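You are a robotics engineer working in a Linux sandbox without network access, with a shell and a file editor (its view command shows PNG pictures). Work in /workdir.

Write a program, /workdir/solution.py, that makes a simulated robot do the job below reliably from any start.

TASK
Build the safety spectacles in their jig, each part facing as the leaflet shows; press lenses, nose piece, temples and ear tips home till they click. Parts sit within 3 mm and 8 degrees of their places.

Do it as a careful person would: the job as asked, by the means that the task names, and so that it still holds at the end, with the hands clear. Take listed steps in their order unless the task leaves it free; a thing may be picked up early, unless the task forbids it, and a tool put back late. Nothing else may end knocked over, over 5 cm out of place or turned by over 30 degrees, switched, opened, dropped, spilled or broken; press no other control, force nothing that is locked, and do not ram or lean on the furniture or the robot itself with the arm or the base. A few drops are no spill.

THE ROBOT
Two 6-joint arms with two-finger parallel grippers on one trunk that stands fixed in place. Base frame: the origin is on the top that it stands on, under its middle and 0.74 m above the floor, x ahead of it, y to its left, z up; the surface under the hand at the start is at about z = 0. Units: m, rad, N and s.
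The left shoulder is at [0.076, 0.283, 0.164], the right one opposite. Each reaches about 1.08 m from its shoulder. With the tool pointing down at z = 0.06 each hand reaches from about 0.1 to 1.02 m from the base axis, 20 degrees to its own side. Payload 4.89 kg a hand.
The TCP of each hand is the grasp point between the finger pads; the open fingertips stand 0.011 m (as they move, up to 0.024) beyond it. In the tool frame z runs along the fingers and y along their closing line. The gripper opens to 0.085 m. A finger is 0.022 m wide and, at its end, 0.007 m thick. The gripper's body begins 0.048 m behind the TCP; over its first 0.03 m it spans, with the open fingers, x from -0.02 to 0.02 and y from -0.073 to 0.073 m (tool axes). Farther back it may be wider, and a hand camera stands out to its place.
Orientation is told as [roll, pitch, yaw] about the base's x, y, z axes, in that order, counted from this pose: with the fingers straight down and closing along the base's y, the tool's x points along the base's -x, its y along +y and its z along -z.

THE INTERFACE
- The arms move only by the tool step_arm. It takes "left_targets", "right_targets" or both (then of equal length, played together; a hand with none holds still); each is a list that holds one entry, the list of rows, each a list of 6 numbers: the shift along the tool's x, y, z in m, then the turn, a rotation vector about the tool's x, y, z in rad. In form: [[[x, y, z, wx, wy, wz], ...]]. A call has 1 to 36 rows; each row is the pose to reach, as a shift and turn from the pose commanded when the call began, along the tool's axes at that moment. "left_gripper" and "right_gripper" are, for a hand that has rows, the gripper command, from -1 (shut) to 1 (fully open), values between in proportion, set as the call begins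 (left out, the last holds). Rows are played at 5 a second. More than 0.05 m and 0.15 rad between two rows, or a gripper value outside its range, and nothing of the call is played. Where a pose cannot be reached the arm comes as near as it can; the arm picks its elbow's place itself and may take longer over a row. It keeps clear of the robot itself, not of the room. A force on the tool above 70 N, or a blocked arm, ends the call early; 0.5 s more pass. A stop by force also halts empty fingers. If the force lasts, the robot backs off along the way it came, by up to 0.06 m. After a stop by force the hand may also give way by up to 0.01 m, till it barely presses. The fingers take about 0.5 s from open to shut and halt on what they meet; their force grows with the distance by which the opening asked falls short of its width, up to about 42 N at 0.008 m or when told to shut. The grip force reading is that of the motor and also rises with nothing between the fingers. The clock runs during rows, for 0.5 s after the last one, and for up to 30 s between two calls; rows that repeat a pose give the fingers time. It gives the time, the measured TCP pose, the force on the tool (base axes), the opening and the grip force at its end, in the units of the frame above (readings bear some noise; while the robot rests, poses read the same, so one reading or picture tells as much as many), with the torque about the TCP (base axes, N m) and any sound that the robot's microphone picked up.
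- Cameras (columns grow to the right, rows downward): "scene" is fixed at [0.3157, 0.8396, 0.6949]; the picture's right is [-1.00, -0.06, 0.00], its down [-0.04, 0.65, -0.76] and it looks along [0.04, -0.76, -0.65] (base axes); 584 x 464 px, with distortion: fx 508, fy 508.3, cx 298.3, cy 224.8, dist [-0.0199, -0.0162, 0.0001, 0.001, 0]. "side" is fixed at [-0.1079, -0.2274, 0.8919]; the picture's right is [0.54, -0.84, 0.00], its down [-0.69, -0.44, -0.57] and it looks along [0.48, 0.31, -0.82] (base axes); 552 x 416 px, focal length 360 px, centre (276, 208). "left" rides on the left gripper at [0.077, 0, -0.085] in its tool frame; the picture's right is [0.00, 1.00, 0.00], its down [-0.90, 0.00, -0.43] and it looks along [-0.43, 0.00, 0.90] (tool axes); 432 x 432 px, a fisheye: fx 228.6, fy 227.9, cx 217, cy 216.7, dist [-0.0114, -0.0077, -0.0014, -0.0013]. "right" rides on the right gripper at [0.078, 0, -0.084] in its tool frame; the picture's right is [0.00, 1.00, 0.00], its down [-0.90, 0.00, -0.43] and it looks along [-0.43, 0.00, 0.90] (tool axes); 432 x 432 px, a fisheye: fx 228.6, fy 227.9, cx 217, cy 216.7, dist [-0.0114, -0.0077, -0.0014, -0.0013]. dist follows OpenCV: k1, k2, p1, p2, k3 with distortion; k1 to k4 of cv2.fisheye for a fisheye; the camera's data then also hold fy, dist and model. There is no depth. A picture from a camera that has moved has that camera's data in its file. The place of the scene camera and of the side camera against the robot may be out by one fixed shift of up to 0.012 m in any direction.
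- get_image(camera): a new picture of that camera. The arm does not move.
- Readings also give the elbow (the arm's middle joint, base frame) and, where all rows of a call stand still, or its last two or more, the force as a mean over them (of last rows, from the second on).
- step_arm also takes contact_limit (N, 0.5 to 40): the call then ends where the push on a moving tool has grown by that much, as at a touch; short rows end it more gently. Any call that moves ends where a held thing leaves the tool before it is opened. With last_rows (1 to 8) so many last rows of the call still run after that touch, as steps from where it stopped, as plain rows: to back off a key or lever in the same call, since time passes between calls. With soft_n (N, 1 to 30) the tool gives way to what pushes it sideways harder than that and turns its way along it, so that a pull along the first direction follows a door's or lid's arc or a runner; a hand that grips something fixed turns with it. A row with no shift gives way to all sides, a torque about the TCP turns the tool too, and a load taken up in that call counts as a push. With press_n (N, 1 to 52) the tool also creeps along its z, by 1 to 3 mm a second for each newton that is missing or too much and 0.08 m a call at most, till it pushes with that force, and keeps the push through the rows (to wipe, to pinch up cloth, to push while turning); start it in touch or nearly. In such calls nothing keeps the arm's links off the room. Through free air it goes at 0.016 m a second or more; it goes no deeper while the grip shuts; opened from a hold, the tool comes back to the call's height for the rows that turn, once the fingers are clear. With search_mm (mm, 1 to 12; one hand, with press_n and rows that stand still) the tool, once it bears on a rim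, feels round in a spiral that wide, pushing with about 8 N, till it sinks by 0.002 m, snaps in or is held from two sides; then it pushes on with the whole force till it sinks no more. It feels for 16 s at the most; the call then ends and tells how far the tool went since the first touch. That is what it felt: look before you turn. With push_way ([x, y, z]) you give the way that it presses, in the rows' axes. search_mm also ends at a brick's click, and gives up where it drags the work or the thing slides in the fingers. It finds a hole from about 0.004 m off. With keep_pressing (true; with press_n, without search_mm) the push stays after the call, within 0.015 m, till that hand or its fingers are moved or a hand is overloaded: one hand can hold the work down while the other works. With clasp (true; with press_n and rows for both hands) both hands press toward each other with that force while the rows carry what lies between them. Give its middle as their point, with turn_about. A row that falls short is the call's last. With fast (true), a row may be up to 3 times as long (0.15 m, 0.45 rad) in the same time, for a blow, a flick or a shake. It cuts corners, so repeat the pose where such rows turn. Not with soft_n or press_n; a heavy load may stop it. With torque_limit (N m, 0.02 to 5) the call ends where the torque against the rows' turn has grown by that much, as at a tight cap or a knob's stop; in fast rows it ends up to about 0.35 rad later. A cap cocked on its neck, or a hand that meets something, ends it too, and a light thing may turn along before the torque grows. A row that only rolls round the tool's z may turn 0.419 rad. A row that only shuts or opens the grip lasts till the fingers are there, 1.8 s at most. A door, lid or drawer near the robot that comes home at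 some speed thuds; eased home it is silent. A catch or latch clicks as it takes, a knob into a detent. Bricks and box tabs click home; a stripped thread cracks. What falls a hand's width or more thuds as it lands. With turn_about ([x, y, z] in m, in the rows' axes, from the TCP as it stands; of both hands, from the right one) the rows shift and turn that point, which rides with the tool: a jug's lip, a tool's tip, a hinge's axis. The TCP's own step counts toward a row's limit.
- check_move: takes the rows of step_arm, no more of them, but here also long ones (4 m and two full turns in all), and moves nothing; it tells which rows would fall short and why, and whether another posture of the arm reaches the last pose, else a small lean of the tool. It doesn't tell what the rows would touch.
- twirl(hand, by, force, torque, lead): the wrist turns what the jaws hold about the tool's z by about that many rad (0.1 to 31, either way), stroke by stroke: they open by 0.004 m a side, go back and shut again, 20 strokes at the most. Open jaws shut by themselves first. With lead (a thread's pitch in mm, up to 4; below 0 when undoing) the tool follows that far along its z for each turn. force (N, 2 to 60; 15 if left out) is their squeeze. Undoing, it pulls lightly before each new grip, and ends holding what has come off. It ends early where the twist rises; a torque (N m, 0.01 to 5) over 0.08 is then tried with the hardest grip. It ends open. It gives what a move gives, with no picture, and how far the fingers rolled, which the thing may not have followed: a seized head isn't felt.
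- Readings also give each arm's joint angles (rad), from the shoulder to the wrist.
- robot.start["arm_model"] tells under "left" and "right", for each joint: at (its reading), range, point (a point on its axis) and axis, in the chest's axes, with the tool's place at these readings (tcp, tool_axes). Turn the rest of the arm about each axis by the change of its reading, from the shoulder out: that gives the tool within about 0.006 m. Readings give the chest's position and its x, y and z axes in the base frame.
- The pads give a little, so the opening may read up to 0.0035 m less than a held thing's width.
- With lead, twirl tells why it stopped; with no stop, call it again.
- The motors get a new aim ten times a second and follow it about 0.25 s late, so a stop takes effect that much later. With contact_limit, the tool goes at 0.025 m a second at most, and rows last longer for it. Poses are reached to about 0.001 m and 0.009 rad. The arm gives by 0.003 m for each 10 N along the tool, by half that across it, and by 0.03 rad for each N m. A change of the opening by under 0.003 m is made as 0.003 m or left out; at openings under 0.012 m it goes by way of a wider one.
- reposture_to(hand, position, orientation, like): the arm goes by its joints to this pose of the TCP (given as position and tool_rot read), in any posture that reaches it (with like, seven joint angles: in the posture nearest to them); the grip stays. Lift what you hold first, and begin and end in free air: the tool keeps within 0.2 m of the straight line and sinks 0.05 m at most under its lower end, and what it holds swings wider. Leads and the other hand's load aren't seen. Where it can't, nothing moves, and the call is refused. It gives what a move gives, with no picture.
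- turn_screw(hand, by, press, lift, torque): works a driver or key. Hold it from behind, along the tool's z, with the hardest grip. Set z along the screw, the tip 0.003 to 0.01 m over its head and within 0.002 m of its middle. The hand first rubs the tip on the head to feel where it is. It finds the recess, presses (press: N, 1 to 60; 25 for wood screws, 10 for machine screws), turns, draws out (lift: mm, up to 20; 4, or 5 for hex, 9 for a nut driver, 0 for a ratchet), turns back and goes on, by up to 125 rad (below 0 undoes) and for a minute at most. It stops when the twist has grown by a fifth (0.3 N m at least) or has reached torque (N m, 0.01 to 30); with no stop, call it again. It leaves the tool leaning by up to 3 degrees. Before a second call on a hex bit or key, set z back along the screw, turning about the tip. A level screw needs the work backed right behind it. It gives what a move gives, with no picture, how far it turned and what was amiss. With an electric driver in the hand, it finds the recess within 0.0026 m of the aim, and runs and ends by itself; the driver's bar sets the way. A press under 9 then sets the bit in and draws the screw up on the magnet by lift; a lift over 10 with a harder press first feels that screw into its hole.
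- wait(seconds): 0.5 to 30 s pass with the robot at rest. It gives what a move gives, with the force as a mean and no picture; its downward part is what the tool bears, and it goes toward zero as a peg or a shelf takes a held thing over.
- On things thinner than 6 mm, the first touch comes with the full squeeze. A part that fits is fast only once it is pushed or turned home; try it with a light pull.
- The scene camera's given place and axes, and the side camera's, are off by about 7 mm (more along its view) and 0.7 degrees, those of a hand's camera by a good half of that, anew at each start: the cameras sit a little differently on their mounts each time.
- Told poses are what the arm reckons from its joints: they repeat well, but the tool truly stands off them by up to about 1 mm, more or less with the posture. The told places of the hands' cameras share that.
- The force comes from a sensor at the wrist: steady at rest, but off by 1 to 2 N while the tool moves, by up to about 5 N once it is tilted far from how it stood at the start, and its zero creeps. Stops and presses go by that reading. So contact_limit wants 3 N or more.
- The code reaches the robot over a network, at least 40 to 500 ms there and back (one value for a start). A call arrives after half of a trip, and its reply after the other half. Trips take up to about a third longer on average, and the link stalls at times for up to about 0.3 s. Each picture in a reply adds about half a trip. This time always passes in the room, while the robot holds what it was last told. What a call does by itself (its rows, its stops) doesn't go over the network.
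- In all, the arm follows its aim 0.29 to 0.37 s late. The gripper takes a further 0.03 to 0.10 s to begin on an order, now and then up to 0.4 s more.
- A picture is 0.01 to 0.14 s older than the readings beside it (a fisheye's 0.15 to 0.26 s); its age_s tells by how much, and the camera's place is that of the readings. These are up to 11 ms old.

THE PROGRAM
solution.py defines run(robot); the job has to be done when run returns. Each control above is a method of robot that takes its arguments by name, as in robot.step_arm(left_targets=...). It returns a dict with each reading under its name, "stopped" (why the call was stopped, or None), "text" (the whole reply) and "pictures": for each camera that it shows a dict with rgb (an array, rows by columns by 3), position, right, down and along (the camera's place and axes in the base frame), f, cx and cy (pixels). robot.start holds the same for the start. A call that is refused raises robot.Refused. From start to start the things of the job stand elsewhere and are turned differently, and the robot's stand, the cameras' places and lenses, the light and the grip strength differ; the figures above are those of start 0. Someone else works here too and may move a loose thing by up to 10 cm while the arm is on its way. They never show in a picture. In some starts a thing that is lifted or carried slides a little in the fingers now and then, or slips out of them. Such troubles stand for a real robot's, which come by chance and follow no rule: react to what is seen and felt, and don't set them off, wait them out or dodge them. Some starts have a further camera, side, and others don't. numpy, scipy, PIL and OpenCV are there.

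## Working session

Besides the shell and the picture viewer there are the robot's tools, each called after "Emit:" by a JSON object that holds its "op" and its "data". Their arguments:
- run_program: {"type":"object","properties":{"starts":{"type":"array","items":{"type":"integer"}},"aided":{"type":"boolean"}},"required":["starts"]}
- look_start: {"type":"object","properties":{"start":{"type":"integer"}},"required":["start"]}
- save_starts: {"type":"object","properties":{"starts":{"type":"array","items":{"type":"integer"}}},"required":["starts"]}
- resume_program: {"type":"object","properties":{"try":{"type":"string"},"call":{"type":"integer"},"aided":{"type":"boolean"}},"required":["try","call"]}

Start 0 reads:
time: 0.0
left_position: [0.6272, 0.351, 0.3506]
left_tool_rot: [0.0, -0.002, 0.0]
left_contact_force: [0.0, 0.0, 0.0]
left_torque: [0.0, 0.0, 0.0]
left_width: 0.0851
left_grasp_force: 0.0
left_joint angles: [-0.115, 0.15, 0.0, 1.401, 1.552, 1.571, -0.115]
left_elbow: [0.124, 0.4199, 0.5838]
right_position: [0.5429, -0.1416, 0.3521]
right_tool_rot: [0.0, 0.0, 0.0]
right_contact_force: [0.0, 0.0, 0.0]
right_torque: [0.0, 0.0, 0.0]
right_width: 0.0851
right_grasp_force: 0.0
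right_joint angles: [0.281, 0.117, 0.0, 1.435, 1.552, 1.571, 0.281]
right_elbow: [0.105, -0.4, 0.5861]
chest position: [0.0001, 0.0, 0.164]
chest axes: [[1.0, 0.0, 0.0], [0.0, 1.0, 0.0], [0.0, 0.0, 1.0]]
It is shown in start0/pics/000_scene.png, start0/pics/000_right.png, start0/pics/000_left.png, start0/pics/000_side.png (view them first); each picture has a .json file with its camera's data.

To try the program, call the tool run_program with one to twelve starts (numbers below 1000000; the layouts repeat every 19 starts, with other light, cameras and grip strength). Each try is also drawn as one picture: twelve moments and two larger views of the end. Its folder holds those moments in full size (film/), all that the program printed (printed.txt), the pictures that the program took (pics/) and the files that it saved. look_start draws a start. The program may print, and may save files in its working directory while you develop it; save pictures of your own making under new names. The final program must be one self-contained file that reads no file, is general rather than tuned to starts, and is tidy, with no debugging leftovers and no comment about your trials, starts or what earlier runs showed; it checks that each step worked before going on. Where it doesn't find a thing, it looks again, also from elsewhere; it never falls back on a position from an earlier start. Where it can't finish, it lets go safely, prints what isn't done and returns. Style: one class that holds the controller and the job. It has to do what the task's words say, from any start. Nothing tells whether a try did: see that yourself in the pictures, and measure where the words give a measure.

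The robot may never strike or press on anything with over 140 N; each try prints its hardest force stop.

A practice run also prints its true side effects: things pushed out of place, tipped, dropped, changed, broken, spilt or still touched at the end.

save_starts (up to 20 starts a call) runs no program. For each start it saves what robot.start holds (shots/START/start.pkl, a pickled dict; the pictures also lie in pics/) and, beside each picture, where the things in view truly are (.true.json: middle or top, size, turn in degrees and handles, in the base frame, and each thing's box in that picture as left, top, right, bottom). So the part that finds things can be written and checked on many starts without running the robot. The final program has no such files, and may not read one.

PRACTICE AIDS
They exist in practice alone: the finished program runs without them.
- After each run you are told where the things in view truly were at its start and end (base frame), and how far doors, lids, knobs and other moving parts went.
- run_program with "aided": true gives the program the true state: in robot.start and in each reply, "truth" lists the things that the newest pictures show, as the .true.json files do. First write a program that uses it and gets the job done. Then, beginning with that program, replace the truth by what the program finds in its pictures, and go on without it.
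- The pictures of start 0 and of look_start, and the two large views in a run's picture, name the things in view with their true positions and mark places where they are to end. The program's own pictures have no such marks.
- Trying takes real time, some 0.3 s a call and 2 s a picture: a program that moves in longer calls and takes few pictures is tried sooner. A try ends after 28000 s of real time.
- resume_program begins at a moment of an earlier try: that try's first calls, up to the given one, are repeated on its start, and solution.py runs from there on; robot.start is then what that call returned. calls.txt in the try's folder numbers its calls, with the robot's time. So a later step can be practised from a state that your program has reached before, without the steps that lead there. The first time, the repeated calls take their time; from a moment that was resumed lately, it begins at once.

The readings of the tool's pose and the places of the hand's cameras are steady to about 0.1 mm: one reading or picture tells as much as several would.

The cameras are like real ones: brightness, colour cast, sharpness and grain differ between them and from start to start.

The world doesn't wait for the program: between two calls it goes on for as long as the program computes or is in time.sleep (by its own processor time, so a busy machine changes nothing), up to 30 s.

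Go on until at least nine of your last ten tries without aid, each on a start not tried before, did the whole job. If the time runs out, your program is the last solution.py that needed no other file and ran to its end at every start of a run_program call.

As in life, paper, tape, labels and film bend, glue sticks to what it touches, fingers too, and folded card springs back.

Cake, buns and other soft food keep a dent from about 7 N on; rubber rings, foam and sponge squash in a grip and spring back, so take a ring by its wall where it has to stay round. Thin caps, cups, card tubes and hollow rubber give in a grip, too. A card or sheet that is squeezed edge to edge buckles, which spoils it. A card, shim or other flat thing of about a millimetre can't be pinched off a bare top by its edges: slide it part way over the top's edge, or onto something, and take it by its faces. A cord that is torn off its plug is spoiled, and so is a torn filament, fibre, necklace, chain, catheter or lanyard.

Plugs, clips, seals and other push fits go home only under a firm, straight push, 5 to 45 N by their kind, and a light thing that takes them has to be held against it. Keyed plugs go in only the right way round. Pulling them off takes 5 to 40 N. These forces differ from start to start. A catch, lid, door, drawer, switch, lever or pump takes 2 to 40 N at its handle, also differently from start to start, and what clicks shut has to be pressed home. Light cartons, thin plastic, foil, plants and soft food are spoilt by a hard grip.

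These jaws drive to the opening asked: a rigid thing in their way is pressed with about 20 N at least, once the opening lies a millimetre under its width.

```bash
cd /workdir; ls -laR . | head -50; cat start0/pics/*.json; nproc; free -g; python3 -c "import cv2, scipy, numpy; print(cv2.__version__, scipy.__version__, numpy.__version__)"
```

```text
.:
total 16
drwxr-xr-x  4 agent agent 4096 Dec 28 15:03 .
drwxr-xr-x 22 root  root  4096 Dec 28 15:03 ..
drwxr-xr-x  2 agent agent 4096 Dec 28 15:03 pics
drwxr-xr-x  3 agent agent 4096 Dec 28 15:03 start0

./pics:
total 8
drwxr-xr-x 2 agent agent 4096 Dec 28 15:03 .
drwxr-xr-x 4 agent agent 4096 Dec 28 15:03 ..

./start0:
total 12
drwxr-xr-x 3 agent agent 4096 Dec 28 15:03 .
drwxr-xr-x 4 agent agent 4096 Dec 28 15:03 ..
drwxr-xr-x 2 agent agent 4096 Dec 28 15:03 pics

./start0/pics:
total 1320
drwxr-xr-x 2 agent agent   4096 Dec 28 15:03 .
drwxr-xr-x 3 agent agent   4096 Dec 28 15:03 ..
-rw-r--r-- 1 agent agent    275 Jan  1  1970 000_left.json
-rw-r--r-- 1 agent agent 243500 Jan  1  1970 000_left.png
-rw-r--r-- 1 agent agent    270 Jan  1  1970 000_right.json
-rw-r--r-- 1 agent agent 298894 Jan  1  1970 000_right.png
-rw-r--r-- 1 agent agent    276 Jan  1  1970 000_scene.json
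-rw-r--r-- 1 agent agent 446440 Jan  1  1970 000_scene.png
-rw-r--r-- 1 agent agent    197 Jan  1  1970 000_side.json
-rw-r--r-- 1 agent agent 333107 Jan  1  1970 000_side.png
{"position": [0.5502, 0.3501, 0.4345], "right": [-0.0006, 1.0, -0.0002], "down": [0.9026, 0.0008, 0.4307], "along": [0.4307, 0.0001, -0.9026], "f": 228.6, "cx": 217.0, "cy": 216.7, "fy": 227.9, "dist": [-0.0114, -0.0077, -0.0014, -0.0013], "model": "fisheye", "age_s": 0.157}{"position": [0.4662, -0.1427, 0.4366], "right": [0.0002, 1.0, 0.0001], "down": [0.903, -0.0002, 0.4296], "along": [0.4296, 0.0, -0.903], "f": 228.6, "cx": 217.0, "cy": 216.7, "fy": 227.9, "dist": [-0.0114, -0.0077, -0.0014, -0.0013], "model": "fisheye", "age_s": 0.245}{"position": [0.3157, 0.8396, 0.6949], "right": [-0.9984, -0.0569, 0.0], "down": [-0.0368, 0.6459, -0.7625], "along": [0.0434, -0.7613, -0.647], "f": 508.0, "cx": 298.3, "cy": 224.8, "fy": 508.3, "dist": [-0.0199, -0.0162, 0.0001, 0.001, 0], "model": "radial", "age_s": 0.083}{"position": [-0.1079, -0.2274, 0.8919], "right": [0.5403, -0.8415, 0.0], "down": [-0.6914, -0.4439, -0.57], "along": [0.4797, 0.308, -0.8216], "f": 360.5, "cx": 276.0, "cy": 208.0, "age_s": 0.088}2
               total        used        free      shared  buff/cache   available
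Mem:               3           0           3           0           0           3
Swap:              0           0           0
4.12.0 1.16.1 2.3.5
```

View /workdir/start0/pics/000_scene.png

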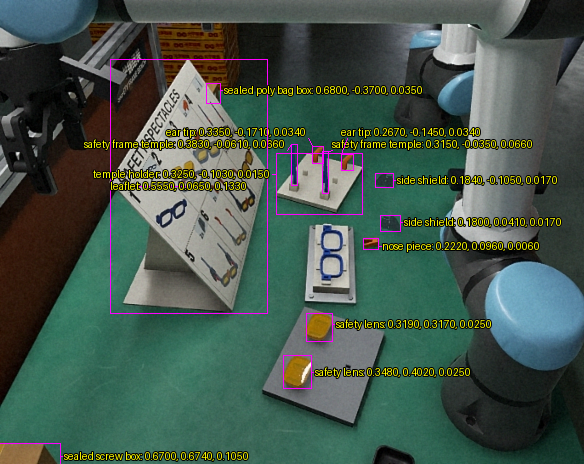

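View /workdir/start0/pics/000_right.png

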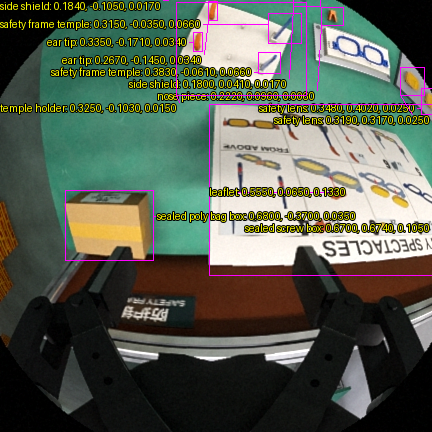

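View /workdir/start0/pics/000_left.png

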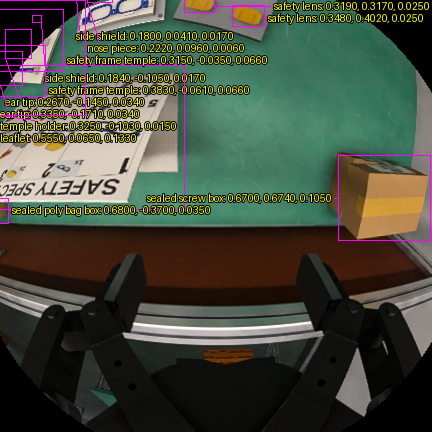

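View /workdir/start0/pics/000_side.png

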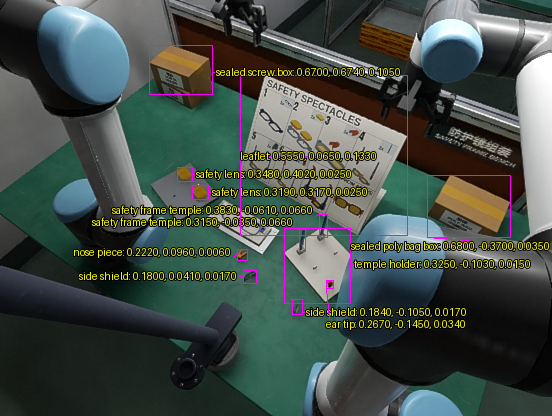

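Emit:
{"op": "save_starts", "data": {"starts": [0,1,2,3,4,5,6,7,8,9,10,11,12,13,14,15,16,17,18,19]}}

```text
shots/0: start.pkl, pics/000_scene.true.json, pics/000_right.true.json, pics/000_left.true.json, pics/000_side.true.json
shots/1: start.pkl, pics/000_scene.true.json, pics/000_right.true.json, pics/000_left.true.json, pics/000_side.true.json
shots/2: start.pkl, pics/000_scene.true.json, pics/000_right.true.json, pics/000_left.true.json, pics/000_side.true.json
shots/3: start.pkl, pics/000_scene.true.json, pics/000_right.true.json, pics/000_left.true.json, pics/000_side.true.json
shots/4: start.pkl, pics/000_scene.true.json, pics/000_right.true.json, pics/000_left.true.json, pics/000_side.true.json
shots/5: start.pkl, pics/000_scene.true.json, pics/000_right.true.json, pics/000_left.true.json, pics/000_side.true.json
shots/6: start.pkl, pics/000_scene.true.json, pics/000_right.true.json, pics/000_left.true.json, pics/000_side.true.json
shots/7: start.pkl, pics/000_scene.true.json, pics/000_right.true.json, pics/000_left.true.json, pics/000_side.true.json
shots/8: start.pkl, pics/000_scene.true.json, pics/000_right.true.json, pics/000_left.true.json, pics/000_side.true.json
shots/9: start.pkl, pics/000_scene.true.json, pics/000_right.true.json, pics/000_left.true.json, pics/000_side.true.json
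shots/10: start.pkl, pics/000_scene.true.json, pics/000_right.true.json, pics/000_left.true.json, pics/000_side.true.json
shots/11: start.pkl, pics/000_scene.true.json, pics/000_right.true.json, pics/000_left.true.json, pics/000_side.true.json
shots/12: start.pkl, pics/000_scene.true.json, pics/000_right.true.json, pics/000_left.true.json, pics/000_side.true.json
shots/13: start.pkl, pics/000_scene.true.json, pics/000_right.true.json, pics/000_left.true.json, pics/000_side.true.json
shots/14: start.pkl, pics/000_scene.true.json, pics/000_right.true.json, pics/000_left.true.json, pics/000_side.true.json
shots/15: start.pkl, pics/000_scene.true.json, pics/000_right.true.json, pics/000_left.true.json, pics/000_side.true.json
shots/16: start.pkl, pics/000_scene.true.json, pics/000_right.true.json, pics/000_left.true.json, pics/000_side.true.json
shots/17: start.pkl, pics/000_scene.true.json, pics/000_right.true.json, pics/000_left.true.json, pics/000_side.true.json
shots/18: start.pkl, pics/000_scene.true.json, pics/000_right.true.json, pics/000_left.true.json, pics/000_side.true.json
shots/19: start.pkl, pics/000_scene.true.json, pics/000_right.true.json, pics/000_left.true.json, pics/000_side.true.json
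```

```bash
cd /workdir; ls -R shots | head -40; cat shots/0/pics/*scene*.true.json; pip list 2>/dev/null | head -80; which gcc g++ cc
```

```text
shots:
0
1
10
11
12
13
14
15
16
17
18
19
2
3
4
5
6
7
8
9

shots/0:
pics
start.pkl

shots/0/pics:
000_left.json
000_left.png
000_left.true.json
000_right.json
000_right.png
000_right.true.json
000_scene.json
000_scene.png
000_scene.true.json
000_side.json
000_side.png
000_side.true.json

{"time_s": 0.0, "things": [{"name": "side shield", "centre": [0.184, -0.105, 0.017], "size": [0.009, 0.038, 0.035], "yaw": 89.0, "tilt": 0, "foot_top_z": [0.0, 0.035], "box": [375, 173, 393, 187]}, {"name": "side shield", "centre": [0.18, 0.041, 0.017], "size": [0.009, 0.038, 0.035], "yaw": -112.0, "tilt": 0, "foot_top_z": [0.0, 0.035], "box": [380, 215, 400, 231]}, {"name": "nose piece", "centre": [0.222, 0.096, 0.006], "size": [0.02, 0.028, 0.016], "yaw": 90.0, "tilt": 15, "foot_top_z": [-0.005, 0.018], "box": [363, 238, 378, 249]}, {"name": "safety lens", "centre": [0.348, 0.402, 0.025], "size": [0.049, 0.034, 0.008], "yaw": -109.0, "tilt": 0, "foot_top_z": [0.021, 0.029], "box": [283, 355, 311, 388]}, {"name": "safety frame temple", "centre": [0.315, -0.035, 0.066], "size": [0.005, 0.011, 0.122], "yaw": -111.0, "tilt": 0, "foot_top_z": [0.006, 0.127], "box": [322, 151, 328, 193]}, {"name": "ear tip", "centre": [0.267, -0.145, 0.034], "size": [0.009, 0.025, 0.043], "yaw": -111.0, "tilt": 0, "foot_top_z": [0.012, 0.055], "box": [341, 154, 353, 170]}, {"name": "safety lens", "centre": [0.319, 0.317, 0.025], "size": [0.049, 0.034, 0.008], "yaw": -109.0, "tilt": 0, "foot_top_z": [0.021, 0.029], "box": [306, 313, 332, 341]}, {"name": "safety frame temple", "centre": [0.383, -0.061, 0.066], "size": [0.005, 0.011, 0.122], "yaw": -111.0, "tilt": 0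, "foot_top_z": [0.006, 0.127], "box": [291, 144, 297, 185]}, {"name": "ear tip", "centre": [0.335, -0.171, 0.034], "size": [0.009, 0.025, 0.043], "yaw": -111.0, "tilt": 0, "foot_top_z": [0.012, 0.055], "box": [312, 146, 323, 163]}, {"name": "leaflet", "centre": [0.555, 0.065, 0.133], "size": [0.42, 0.193, 0.265], "yaw": -92.0, "tilt": 0, "foot_top_z": [0.0, 0.265], "box": [110, 59, 267, 313]}, {"name": "sealed screw box", "centre": [0.67, 0.674, 0.105], "size": [0.17, 0.12, 0.07], "yaw": -86.0, "tilt": 0, "foot_top_z": [0.07, 0.14], "box": [-6, 443, 60, 467]}, {"name": "temple holder", "centre": [0.325, -0.103, 0.015], "size": [0.17, 0.14, 0.03], "yaw": -111.0, "tilt": 0, "foot_top_z": [0.0, 0.03], "box": [276, 153, 362, 214]}, {"name": "sealed poly bag box", "centre": [0.68, -0.37, 0.035], "size": [0.17, 0.12, 0.07], "yaw": -93.0, "tilt": 0, "foot_top_z": [0.0, 0.07], "box": [206, 83, 220, 103]}]}which: no gcc in (/usr/local/sbin:/usr/local/bin:/usr/sbin:/usr/bin:/sbin:/bin)
which: no g++ in (/usr/local/sbin:/usr/local/bin:/usr/sbin:/usr/bin:/sbin:/bin)
which: no cc in (/usr/local/sbin:/usr/local/bin:/usr/sbin:/usr/bin:/sbin:/bin)
```

```bash
cd /workdir; mkdir -p dev v; cat > dev/mont.py <<'E'
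import cv2, sys, numpy as np
def mont(files, out, cols=3, scale=1.0):
    ims=[cv2.imread(f) if isinstance(f,str) else f for f in files]
    ims=[cv2.resize(i,None,fx=scale,fy=scale,interpolation=cv2.INTER_CUBIC) for i in ims]
    h=max(i.shape[0] for i in ims); w=max(i.shape[1] for i in ims)
    rows=(len(ims)+cols-1)//cols
    M=np.zeros((rows*h,cols*w,3),np.uint8)
    for k,i in enumerate(ims):
        M[(k//cols)*h:(k//cols)*h+i.shape[0],(k%cols)*w:(k%cols)*w+i.shape[1]]=i
    cv2.imwrite(out,M)
if __name__=='__main__':
    mont(sys.argv[4:],sys.argv[1],int(sys.argv[2]),float(sys.argv[3]))
E
python3 dev/mont.py v/a.png 3 1 shots/{0,1,2,3,4,5,6,7,8}/pics/000_scene.png
python3 dev/mont.py v/b.png 3 1 shots/{9,10,11,12,13,14,15,16,17,18,19}/pics/000_scene.png
python3 - <<'E'
import pickle,json,glob
s=pickle.load(open('shots/0/start.pkl','rb'))
for k,v in s.items():
    if k!='pictures': print(k,repr(v))
print({k:(v if k!='rgb' else v.shape) for k,v in s['pictures']['left'].items()})
for i in range(20):
    T={}
    for f in glob.glob(f'shots/{i}/pics/*.true.json'):
        for t in json.load(open(f))['things']:
            T[(t['name'],tuple(t['centre']))]=t
    print('---',i)
    for k in sorted(T):
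        t=T[k]
        if 'box' in t['name']: continue
        print('  ',t['name'],t['centre'],t['size'],t['yaw'],t['tilt'],{a:b for a,b in t.items() if a not in('name','centre','size','yaw','tilt','box','foot_top_z')} or '')
E
```

```text
stopped None
text 'time: 0.0\nleft_position: [0.6272, 0.351, 0.3506]\nleft_tool_rot: [0.0, -0.002, 0.0]\nleft_contact_force: [0.0, 0.0, 0.0]\nleft_torque: [0.0, 0.0, 0.0]\nleft_width: 0.0851\nleft_grasp_force: 0.0\nleft_joint angles: [-0.115, 0.15, 0.0, 1.401, 1.552, 1.571, -0.115]\nleft_elbow: [0.124, 0.4199, 0.5838]\nright_position: [0.5429, -0.1416, 0.3521]\nright_tool_rot: [0.0, 0.0, 0.0]\nright_contact_force: [0.0, 0.0, 0.0]\nright_torque: [0.0, 0.0, 0.0]\nright_width: 0.0851\nright_grasp_force: 0.0\nright_joint angles: [0.281, 0.117, 0.0, 1.435, 1.552, 1.571, 0.281]\nright_elbow: [0.105, -0.4, 0.5861]\nchest position: [0.0001, 0.0, 0.164]\nchest axes: [[1.0, 0.0, 0.0], [0.0, 1.0, 0.0], [0.0, 0.0, 1.0]]'
time 0.0
left_position [0.6272, 0.351, 0.3506]
left_tool_rot [0.0, -0.002, 0.0]
left_contact_force [0.0, 0.0, 0.0]
left_torque [0.0, 0.0, 0.0]
left_width 0.0851
left_grasp_force 0.0
left_joint angles [-0.115, 0.15, 0.0, 1.401, 1.552, 1.571, -0.115]
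left_elbow [0.124, 0.4199, 0.5838]
right_position [0.5429, -0.1416, 0.3521]
right_tool_rot [0.0, 0.0, 0.0]
right_contact_force [0.0, 0.0, 0.0]
right_torque [0.0, 0.0, 0.0]
right_width 0.0851
right_grasp_force 0.0
right_joint angles [0.281, 0.117, 0.0, 1.435, 1.552, 1.571, 0.281]
right_elbow [0.105, -0.4, 0.5861]
chest position [0.0001, 0.0, 0.164]
chest axes [[1.0, 0.0, 0.0], [0.0, 1.0, 0.0], [0.0, 0.0, 1.0]]
arm_model {'left': {'at': [-0.11606, 0.1494, 0.0, 1.4008, 1.55125, 1.57045, -0.11554], 'range': [[-2.96706, 2.96706], [-1.65806, 1.95477], [0.0, 0.0], [0.03491, 2.86234], [-1.15192, 4.76475], [-2.96706, 2.96706], [-3.05433, 3.05433]], 'point': [[0.06, 0.42, 0.0], [0.076, 0.2829, 0.0], [0.076, 0.2829, 0.0], [0.1236, 0.4204, 0.4203], [0.5129, 0.4657, 0.4284], [0.5276, 0.3396, 0.4284], [0.627, 0.3512, 0.3285]], 'axis': [[0.0, 0.0, -1.0], [-0.1158, 0.9933, 0.0], [0.0, 0.0, 0.0], [-0.1158, 0.9933, 0.0], [0.1158, -0.9933, 0.0], [0.9933, 0.1158, 0.0012], [-0.0012, 0.0002, 1.0]], 'slides': [False, False, False, False, False, False, False], 'tcp': [0.6272, 0.3511, 0.1865], 'tool_axes': [[-1.0, -0.0004, -0.0012], [-0.0004, 1.0, -0.0002], [0.0012, -0.0002, -1.0]]}, 'right': {'at': [0.2803, 0.11606, 0.0, 1.43449, 1.55073, 1.57062, 0.28047], 'range': [[-2.96706, 2.96706], [-1.65806, 1.95477], [0.0, 0.0], [0.03491, 2.86234], [-1.15192, 4.76475], [-2.96706, 2.96706], [-3.05433, 3.05433]], 'point': [[0.06, -0.42, 0.0], [0.0218, -0.2874, 0.0], [0.0218, -0.2874, 0.0], [0.1054, -0.3997, 0.4222], [0.482, -0.2913, 0.4301], [0.4469, -0.1692, 0.4301], [0.543, -0.1415, 0.3301]], 'axis': [[0.0, 0.0, 1.0], [-0.2766, 0.961, 0.0], [0.0, 0.0, 0.0], [-0.2766, 0.961, 0.0], [0.2766, -0.961, 0.0], [-0.961, -0.2766, -0.0001], [0.0001, 0.0001, -1.0]], 'slides': [False, False, False, False, False, False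, False], 'tcp': [0.543, -0.1415, 0.188], 'tool_axes': [[-1.0, 0.0002, -0.0001], [0.0002, 1.0, 0.0001], [0.0001, 0.0001, -1.0]]}}
{'position': array([0.5502, 0.3501, 0.4345]), 'right': array([-6.e-04,  1.e+00, -2.e-04]), 'down': array([9.026e-01, 8.000e-04, 4.307e-01]), 'along': array([ 4.307e-01,  1.000e-04, -9.026e-01]), 'f': 228.6, 'cx': 217.0, 'cy': 216.7, 'fy': 227.9, 'dist': array([-0.0114, -0.0077, -0.0014, -0.0013]), 'model': 'fisheye', 'age_s': 0.157, 'rgb': (432, 432, 3)}
--- 0
   ear tip [0.267, -0.145, 0.034] [0.009, 0.025, 0.043] -111.0 0 
   ear tip [0.335, -0.171, 0.034] [0.009, 0.025, 0.043] -111.0 0 
   leaflet [0.555, 0.065, 0.133] [0.42, 0.193, 0.265] -92.0 0 
   nose piece [0.222, 0.096, 0.006] [0.02, 0.028, 0.016] 90.0 15 
   safety frame temple [0.315, -0.035, 0.066] [0.005, 0.011, 0.122] -111.0 0 
   safety frame temple [0.383, -0.061, 0.066] [0.005, 0.011, 0.122] -111.0 0 
   safety lens [0.319, 0.317, 0.025] [0.049, 0.034, 0.008] -109.0 0 
   safety lens [0.348, 0.402, 0.025] [0.049, 0.034, 0.008] -109.0 0 
   side shield [0.18, 0.041, 0.017] [0.009, 0.038, 0.035] -112.0 0 
   side shield [0.184, -0.105, 0.017] [0.009, 0.038, 0.035] 89.0 0 
   temple holder [0.325, -0.103, 0.015] [0.17, 0.14, 0.03] -111.0 0 
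--- 1
   ear tip [0.367, -0.316, 0.034] [0.009, 0.025, 0.043] -88.0 0 
   ear tip [0.439, -0.313, 0.034] [0.009, 0.025, 0.043] -88.0 0 
   leaflet [0.633, -0.019, 0.133] [0.42, 0.193, 0.265] -89.0 0 
   lens rest [0.389, 0.156, 0.011] [0.17, 0.14, 0.021] -98.0 0 
   nose piece [0.196, 0.229, 0.006] [0.02, 0.028, 0.016] 166.0 15 
   safety frame front [0.3, -0.05, 0.03] [0.143, 0.041, 0.008] -90.0 0 
   safety frame temple [0.368, -0.196, 0.066] [0.005, 0.011, 0.122] -88.0 0 
   safety frame temple [0.44, -0.193, 0.066] [0.005, 0.011, 0.122] -88.0 0 
   safety lens [0.412, 0.107, 0.025] [0.049, 0.034, 0.008] -98.0 0 
   safety lens [0.425, 0.196, 0.025] [0.049, 0.034, 0.008] -98.0 0 
   side shield [0.187, -0.292, 0.017] [0.009, 0.038, 0.035] 57.0 0 
   side shield [0.398, -0.237, 0.029] [0.009, 0.038, 0.035] 99.0 0 
   temple holder [0.404, -0.255, 0.015] [0.17, 0.14, 0.03] -88.0 0 
--- 2
   ear tip [0.242, -0.253, 0.034] [0.009, 0.025, 0.043] -87.0 0 
   ear tip [0.314, -0.249, 0.034] [0.009, 0.025, 0.043] -87.0 0 
   leaflet [0.563, 0.019, 0.133] [0.42, 0.193, 0.265] -87.0 0 
   lens rest [0.308, 0.276, 0.011] [0.17, 0.14, 0.021] -94.0 0 
   nose piece [0.409, 0.082, 0.006] [0.02, 0.028, 0.016] -84.0 15 
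   safety frame temple [0.243, -0.132, 0.066] [0.005, 0.011, 0.122] -87.0 0 
   safety frame temple [0.315, -0.129, 0.066] [0.005, 0.011, 0.122] -87.0 0 
   safety lens [0.335, 0.23, 0.025] [0.049, 0.034, 0.008] -94.0 0 
   safety lens [0.341, 0.319, 0.025] [0.049, 0.034, 0.008] -94.0 0 
   side shield [0.146, -0.092, 0.017] [0.009, 0.038, 0.035] 86.0 0 
   side shield [0.173, -0.237, 0.017] [0.009, 0.038, 0.035] 172.0 0 
   temple holder [0.279, -0.191, 0.015] [0.17, 0.14, 0.03] -87.0 0 
--- 3
   ear tip [0.345, -0.28, 0.034] [0.009, 0.025, 0.043] -88.0 0 
   ear tip [0.416, -0.277, 0.034] [0.009, 0.025, 0.043] -88.0 0 
   leaflet [0.619, 0.064, 0.133] [0.42, 0.193, 0.265] -93.0 0 
   nose piece [0.196, 0.031, 0.006] [0.02, 0.028, 0.016] 82.0 15 
   safety frame front [0.3, 0.0, 0.03] [0.143, 0.041, 0.008] -90.0 0 
   safety frame temple [0.346, -0.159, 0.066] [0.005, 0.011, 0.122] -88.0 0 
   safety frame temple [0.418, -0.157, 0.066] [0.005, 0.011, 0.122] -88.0 0 
   safety lens [0.224, 0.247, 0.025] [0.049, 0.034, 0.008] -74.0 0 
   safety lens [0.249, 0.161, 0.025] [0.049, 0.034, 0.008] -74.0 0 
   side shield [0.228, -0.349, 0.017] [0.009, 0.038, 0.035] -124.0 0 
   side shield [0.396, -0.042, 0.017] [0.009, 0.038, 0.035] -8.0 0 
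   temple holder [0.382, -0.218, 0.015] [0.17, 0.14, 0.03] -88.0 0 
--- 4
   ear tip [0.173, -0.227, 0.034] [0.009, 0.025, 0.043] -67.0 0 
   ear tip [0.239, -0.199, 0.034] [0.009, 0.025, 0.043] -67.0 0 
   leaflet [0.532, 0.065, 0.133] [0.42, 0.193, 0.265] -96.0 0 
   lens rest [0.226, 0.336, 0.011] [0.17, 0.14, 0.021] -94.0 0 
   nose piece [0.42, 0.379, 0.006] [0.02, 0.028, 0.016] 163.0 15 Traceback (most recent call last):
  File "<stdin>", line 15, in <module>
KeyError: 'size'
```

View /workdir/v/a.png

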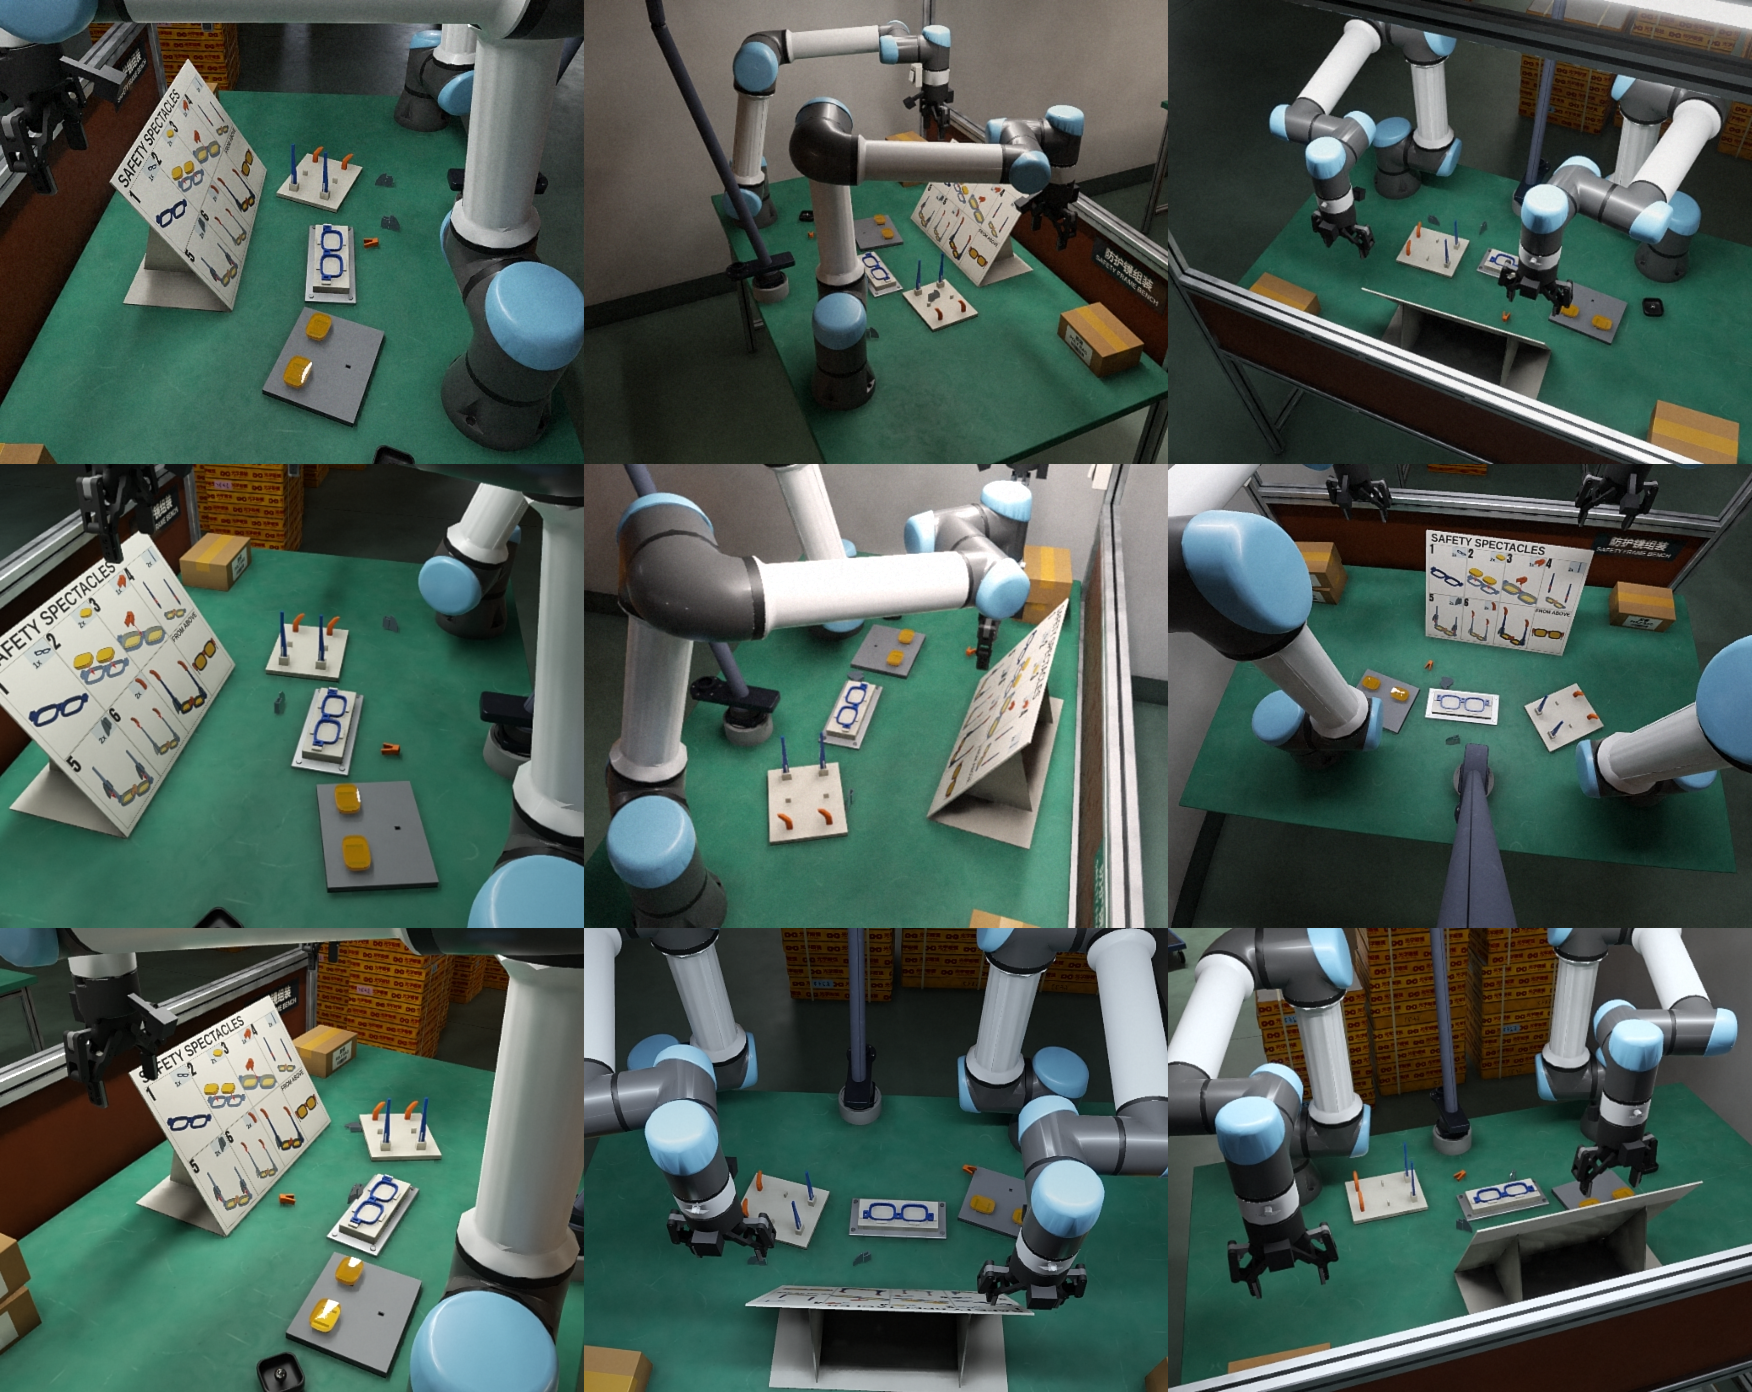

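View /workdir/v/b.png

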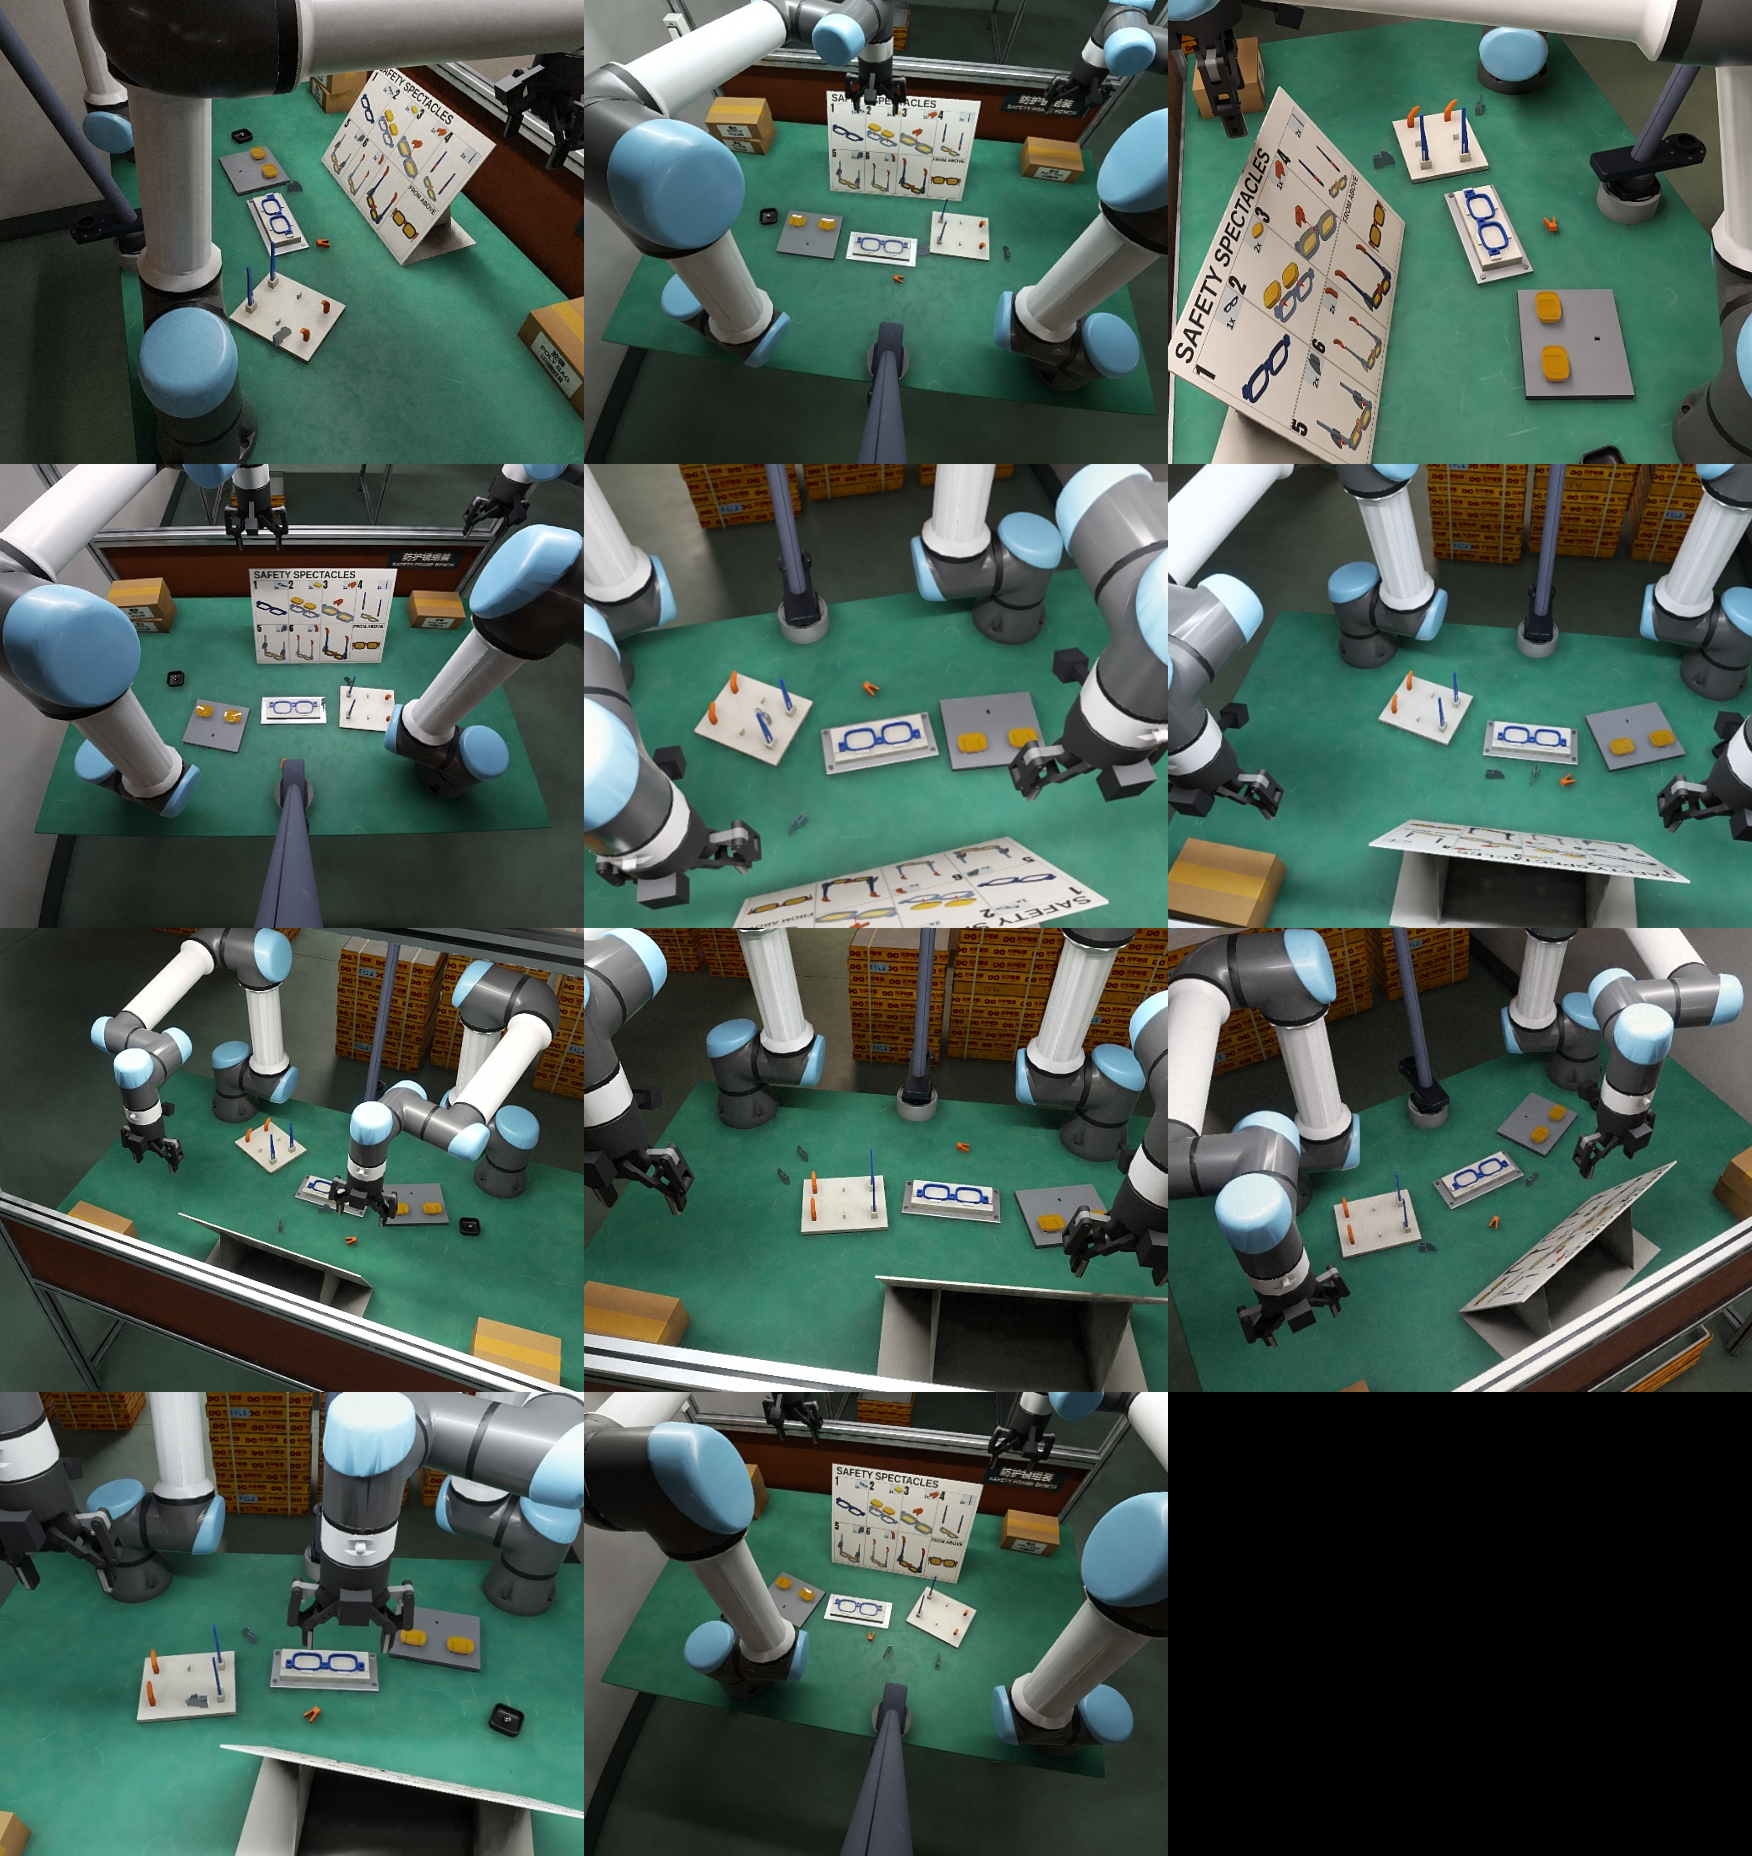

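```bash
cd /workdir; cat > dev/truth.py <<'E'
import json,glob
def truth(i):
    T={}
    for f in glob.glob(f'/workdir/shots/{i}/pics/*.true.json'):
        for t in json.load(open(f))['things']:
            T[(t['name'],tuple(t.get('centre',t.get('top',()))))]=t
    return [T[k] for k in sorted(T)]
if __name__=='__main__':
  seen=set()
  ab={'ear tip':'tip','leaflet':'leaf','nose piece':'nose','safety frame temple':'tem','safety lens':'lens','side shield':'sh','temple holder':'hold','lens rest':'rest','safety frame front':'front'}
  for i in range(20):
    s=[]
    for t in truth(i):
        if t['name'] not in ab or 'size' not in t:
            if t['name'] not in seen: print('   NEW',t); seen.add(t['name'])
            continue
        if ab[t['name']] in('tip','tem','lens'): continue
        s.append(f"{ab[t['name']]}({t['centre'][0]*1000:.0f},{t['centre'][1]*1000:.0f},{t['centre'][2]*1000:.0f}|{t['yaw']:.0f})")
    print(i,' '.join(s))
E
python3 dev/truth.py
```

```text
   NEW {'name': 'sealed poly bag box', 'centre': [0.68, -0.37, 0.035], 'size': [0.17, 0.12, 0.07], 'yaw': -93.0, 'tilt': 0, 'foot_top_z': [0.0, 0.07], 'box': [-32, 198, 8, 223]}
   NEW {'name': 'sealed screw box', 'centre': [0.67, 0.674, 0.105], 'size': [0.17, 0.12, 0.07], 'yaw': -86.0, 'tilt': 0, 'foot_top_z': [0.07, 0.14], 'box': [338, 155, 430, 240]}
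0 leaf(555,65,133|-92) nose(222,96,6|90) sh(180,41,17|-112) sh(184,-105,17|89) hold(325,-103,15|-111)
1 leaf(633,-19,133|-89) rest(389,156,11|-98) nose(196,229,6|166) front(300,-50,30|-90) sh(187,-292,17|57) sh(398,-237,29|99) hold(404,-255,15|-88)
2 leaf(563,19,133|-87) rest(308,276,11|-94) nose(409,82,6|-84) sh(146,-92,17|86) sh(173,-237,17|172) hold(279,-191,15|-87)
3 leaf(619,64,133|-93) nose(196,31,6|82) front(300,0,30|-90) sh(228,-349,17|-124) sh(396,-42,17|-8) hold(382,-218,15|-88)
   NEW {'name': 'safety frame bench lamp switch', 'centre': [0.637, 0.753, 0.341], 'handles': [[0.635, 0.753, 0.353]], 'moves': 'turns', 'axis': [0.0, 1.0, 0.0], 'pivot': [0.64, 0.753, 0.34], 'now': 20.0, 'shut_open': [0.0, 20.0], 'box': [399, 320, 435, 363]}
   NEW {'name': 'steel test ball', 'centre': [0.194, 0.492, 0.012], 'size': [0.016, 0.016, 0.016], 'yaw': -75.0, 'tilt': 0, 'foot_top_z': [0.004, 0.02], 'box': [227, 14, 237, 21]}
4 leaf(532,65,133|-96) rest(226,336,11|-94) nose(420,379,6|163) front(200,100,30|-90) sh(174,228,5|139) sh(266,-138,17|1)
5 leaf(501,-25,133|-93) nose(316,162,6|-111) sh(103,67,17|-160) sh(272,107,5|146)
   NEW {'name': 'odds tin', 'centre': [0.275, 0.406, 0.009], 'size': [0.052, 0.052, 0.018], 'yaw': -128.0, 'tilt': 0, 'foot_top_z': [0.0, 0.018], 'box': [259, -25, 313, 13]}
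6 leaf(595,24,133|-87) nose(450,100,6|-51) sh(346,40,25|167) sh(462,-197,4|125) hold(359,-205,15|-57)
7 leaf(555,92,133|-89) nose(175,252,11|147) front(300,100,30|-90) sh(401,30,17|31) sh(414,-177,17|6) hold(291,-148,15|-104)
8 leaf(524,90,133|-90) rest(311,266,11|-82) nose(140,-20,6|20) front(250,50,30|-90) sh(193,95,22|51) sh(314,-61,17|134)
9 leaf(596,0,133|-88) rest(307,220,11|-86) nose(375,-101,6|78) front(300,0,30|-90) sh(216,-307,29|111) sh(383,103,17|71)
10 leaf(587,34,133|-88) rest(321,267,11|-91) nose(215,-6,6|-7) front(300,50,30|-90) sh(308,-73,9|-93) sh(333,-306,17|104) hold(372,-174,15|-91)
11 leaf(530,114,133|-108) nose(145,18,6|-8) front(250,0,30|-90) sh(163,-320,17|-31) sh(377,-208,17|-96)
12 leaf(518,-88,133|-90) nose(85,27,6|-96) sh(260,-92,25|-89) sh(348,-179,17|129)
13 leaf(610,66,133|-88) rest(315,305,11|-95) nose(187,104,6|134) front(300,100,30|-90) sh(216,-100,29|-48) sh(425,-59,17|38) hold(207,-115,15|-124)
14 leaf(600,-13,133|-90) nose(386,77,6|-142) sh(384,9,17|75) sh(391,-69,17|180)
15 leaf(637,-20,133|-91) rest(249,214,11|-67) nose(431,96,6|29) front(300,0,30|-90) sh(359,-3,17|-162) sh(450,-97,17|-69)
16 leaf(599,206,133|-88) rest(306,330,11|-75) nose(135,118,6|177) sh(208,-242,17|-43) sh(283,-266,17|-38)
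17 leaf(567,16,133|-77) nose(376,-34,6|39) front(250,0,30|-90) sh(317,109,17|-166) sh(361,-193,17|144)
18 leaf(597,97,133|-100) rest(205,221,11|-101) nose(401,-19,6|43) front(300,0,30|-90) sh(225,-152,17|-38) sh(396,-222,29|4) hold(348,-249,15|-81)
19 leaf(555,65,133|-92) nose(222,96,6|90) sh(180,41,17|-112) sh(184,-105,17|89) hold(325,-103,15|-111)
```

```bash
cd /workdir; cat > dev/base.py <<'E'
import pickle, time
import numpy as np, cv2
from scipy.spatial.transform import Rotation as Rot
DOWN = np.diag([-1.0, 1.0, -1.0])
def Rz(a): return Rot.from_rotvec([0,0,a]).as_matrix()
def Ry(a): return Rot.from_rotvec([0,a,0]).as_matrix()
def Rx(a): return Rot.from_rotvec([a,0,0]).as_matrix()
rad=np.radians
def tool(yaw, lean=0.0):
    return Rz(yaw) @ Ry(-lean) @ DOWN
CAM=np.array([0.0775,0,-0.0845])
class Ctl:
    def __init__(s, robot):
        s.r=robot; s.last=robot.start; s.cmd={h:s.meas(h) for h in('left','right')}; s.n=0; s.log=[]
    def meas(s,h):
        return np.array(s.last[h+'_position'],float), Rot.from_euler('xyz',s.last[h+'_tool_rot']).as_matrix()@DOWN
    def rows(s,h,way,step=0.045,turn=0.14):
        p0,R0=s.cmd[h]; rows=[]; pa,Ra=p0,R0
        for p,R in way:
            p=np.array(p,float); w=Rot.from_matrix(Ra.T@R).as_rotvec()
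            n=max(1,int(np.ceil(max(np.linalg.norm(p-pa)/step,np.linalg.norm(w)/turn))))
            for k in range(1,n+1):
                rows.append((pa+(p-pa)*k/n, Ra@Rot.from_rotvec(w*k/n).as_matrix()))
            pa,Ra=p,R
        return rows
    def go(s,h,p=None,R=None,grip=None,via=(),step=0.045,hold=0,**kw):
        p=s.cmd[h][0] if p is None else p; R=s.cmd[h][1] if R is None else R
        poses=s.rows(h,list(via)+[(p,R)],step); poses+=[poses[-1]]*hold
        while poses:
            part,poses=poses[:20],poses[20:]
            p0,R0=s.cmd[h]
            rows=[[float(v) for v in np.r_[R0.T@(q-p0),Rot.from_matrix(R0.T@Q).as_rotvec()]] for q,Q in part]
            a={h+'_targets':[rows]}
            if grip is not None: a[h+'_gripper']=float(np.clip(grip/0.085*2-1,-1,1))
            s.last=s.r.step_arm(**a,**kw)
            s.cmd[h]=part[-1]
            if s.last['stopped'] or 'press_n' in kw:
                s.cmd[h]=s.meas(h)
                if s.last['stopped']: print('STOP',s.last['stopped']); break
        return s.last
    def err(s,h):
        p,R=s.meas(h); q,Q=s.cmd[h]
        return np.round((p-q)*1000,2), np.round(Rot.from_matrix(R@Q.T).as_rotvec(),4)
    def snap(s,h,name=None):
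        r=s.r.get_image(camera=h); pic=r['pictures'][h]
        s.log.append(dict(name=name,cam=h,pic=pic,truth=r.get('truth'),read={k:v for k,v in s.last.items() if k not in('pictures','truth','arm_model')}))
        return pic
    def save(s): pickle.dump(s.log,open('log.pkl','wb'))
    def cam_to(s,h,c,R,**kw):
        return s.go(h,np.array(c)-R@CAM,R,**kw)
E
cat > dev/e1.py <<'E'
def run(robot):
    c=Ctl(robot)
    print([t['name'] for t in robot.start['truth']] if isinstance(robot.start['truth'],list) else robot.start['truth'])
    h='right'
    t=time.time()
    r=c.go(h,[0.35,-0.14,0.35],tool(0)); print(r['text'],r.keys(),list(r['pictures']),time.time()-t)
    R=tool(0,rad(30))
    n=np.array([-0.89,0,0.45])
    for u,z in ((0.55,0.185),(0.495,0.075)):
        for y in ((-0.085,0.015,0.115,0.215) if z>0.1 else (0.215,0.115,0.015,-0.085)):
            if z>0.1: cam=np.array([u,y,z])+n*0.15; Q=R
            else: cam=np.array([u-0.09,y,z+0.14]); Q=tool(0,rad(5))
            c.cam_to(h,cam,Q,hold=2); print(c.err(h)); t=time.time(); c.snap(h); print(time.time()-t)
    c.go(h,[0.33,0,0.25],tool(0,rad(-25)))
    for y in (-0.1,0.1,0.3):
        c.cam_to(h,[0.28,y,0.33],tool(0,rad(-25)),hold=2); print(c.err(h)); c.snap(h)
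    print(c.log[-2]['truth'])
    c.save()
E
cat dev/base.py dev/e1.py > solution.py
```

```text
(no output)
```

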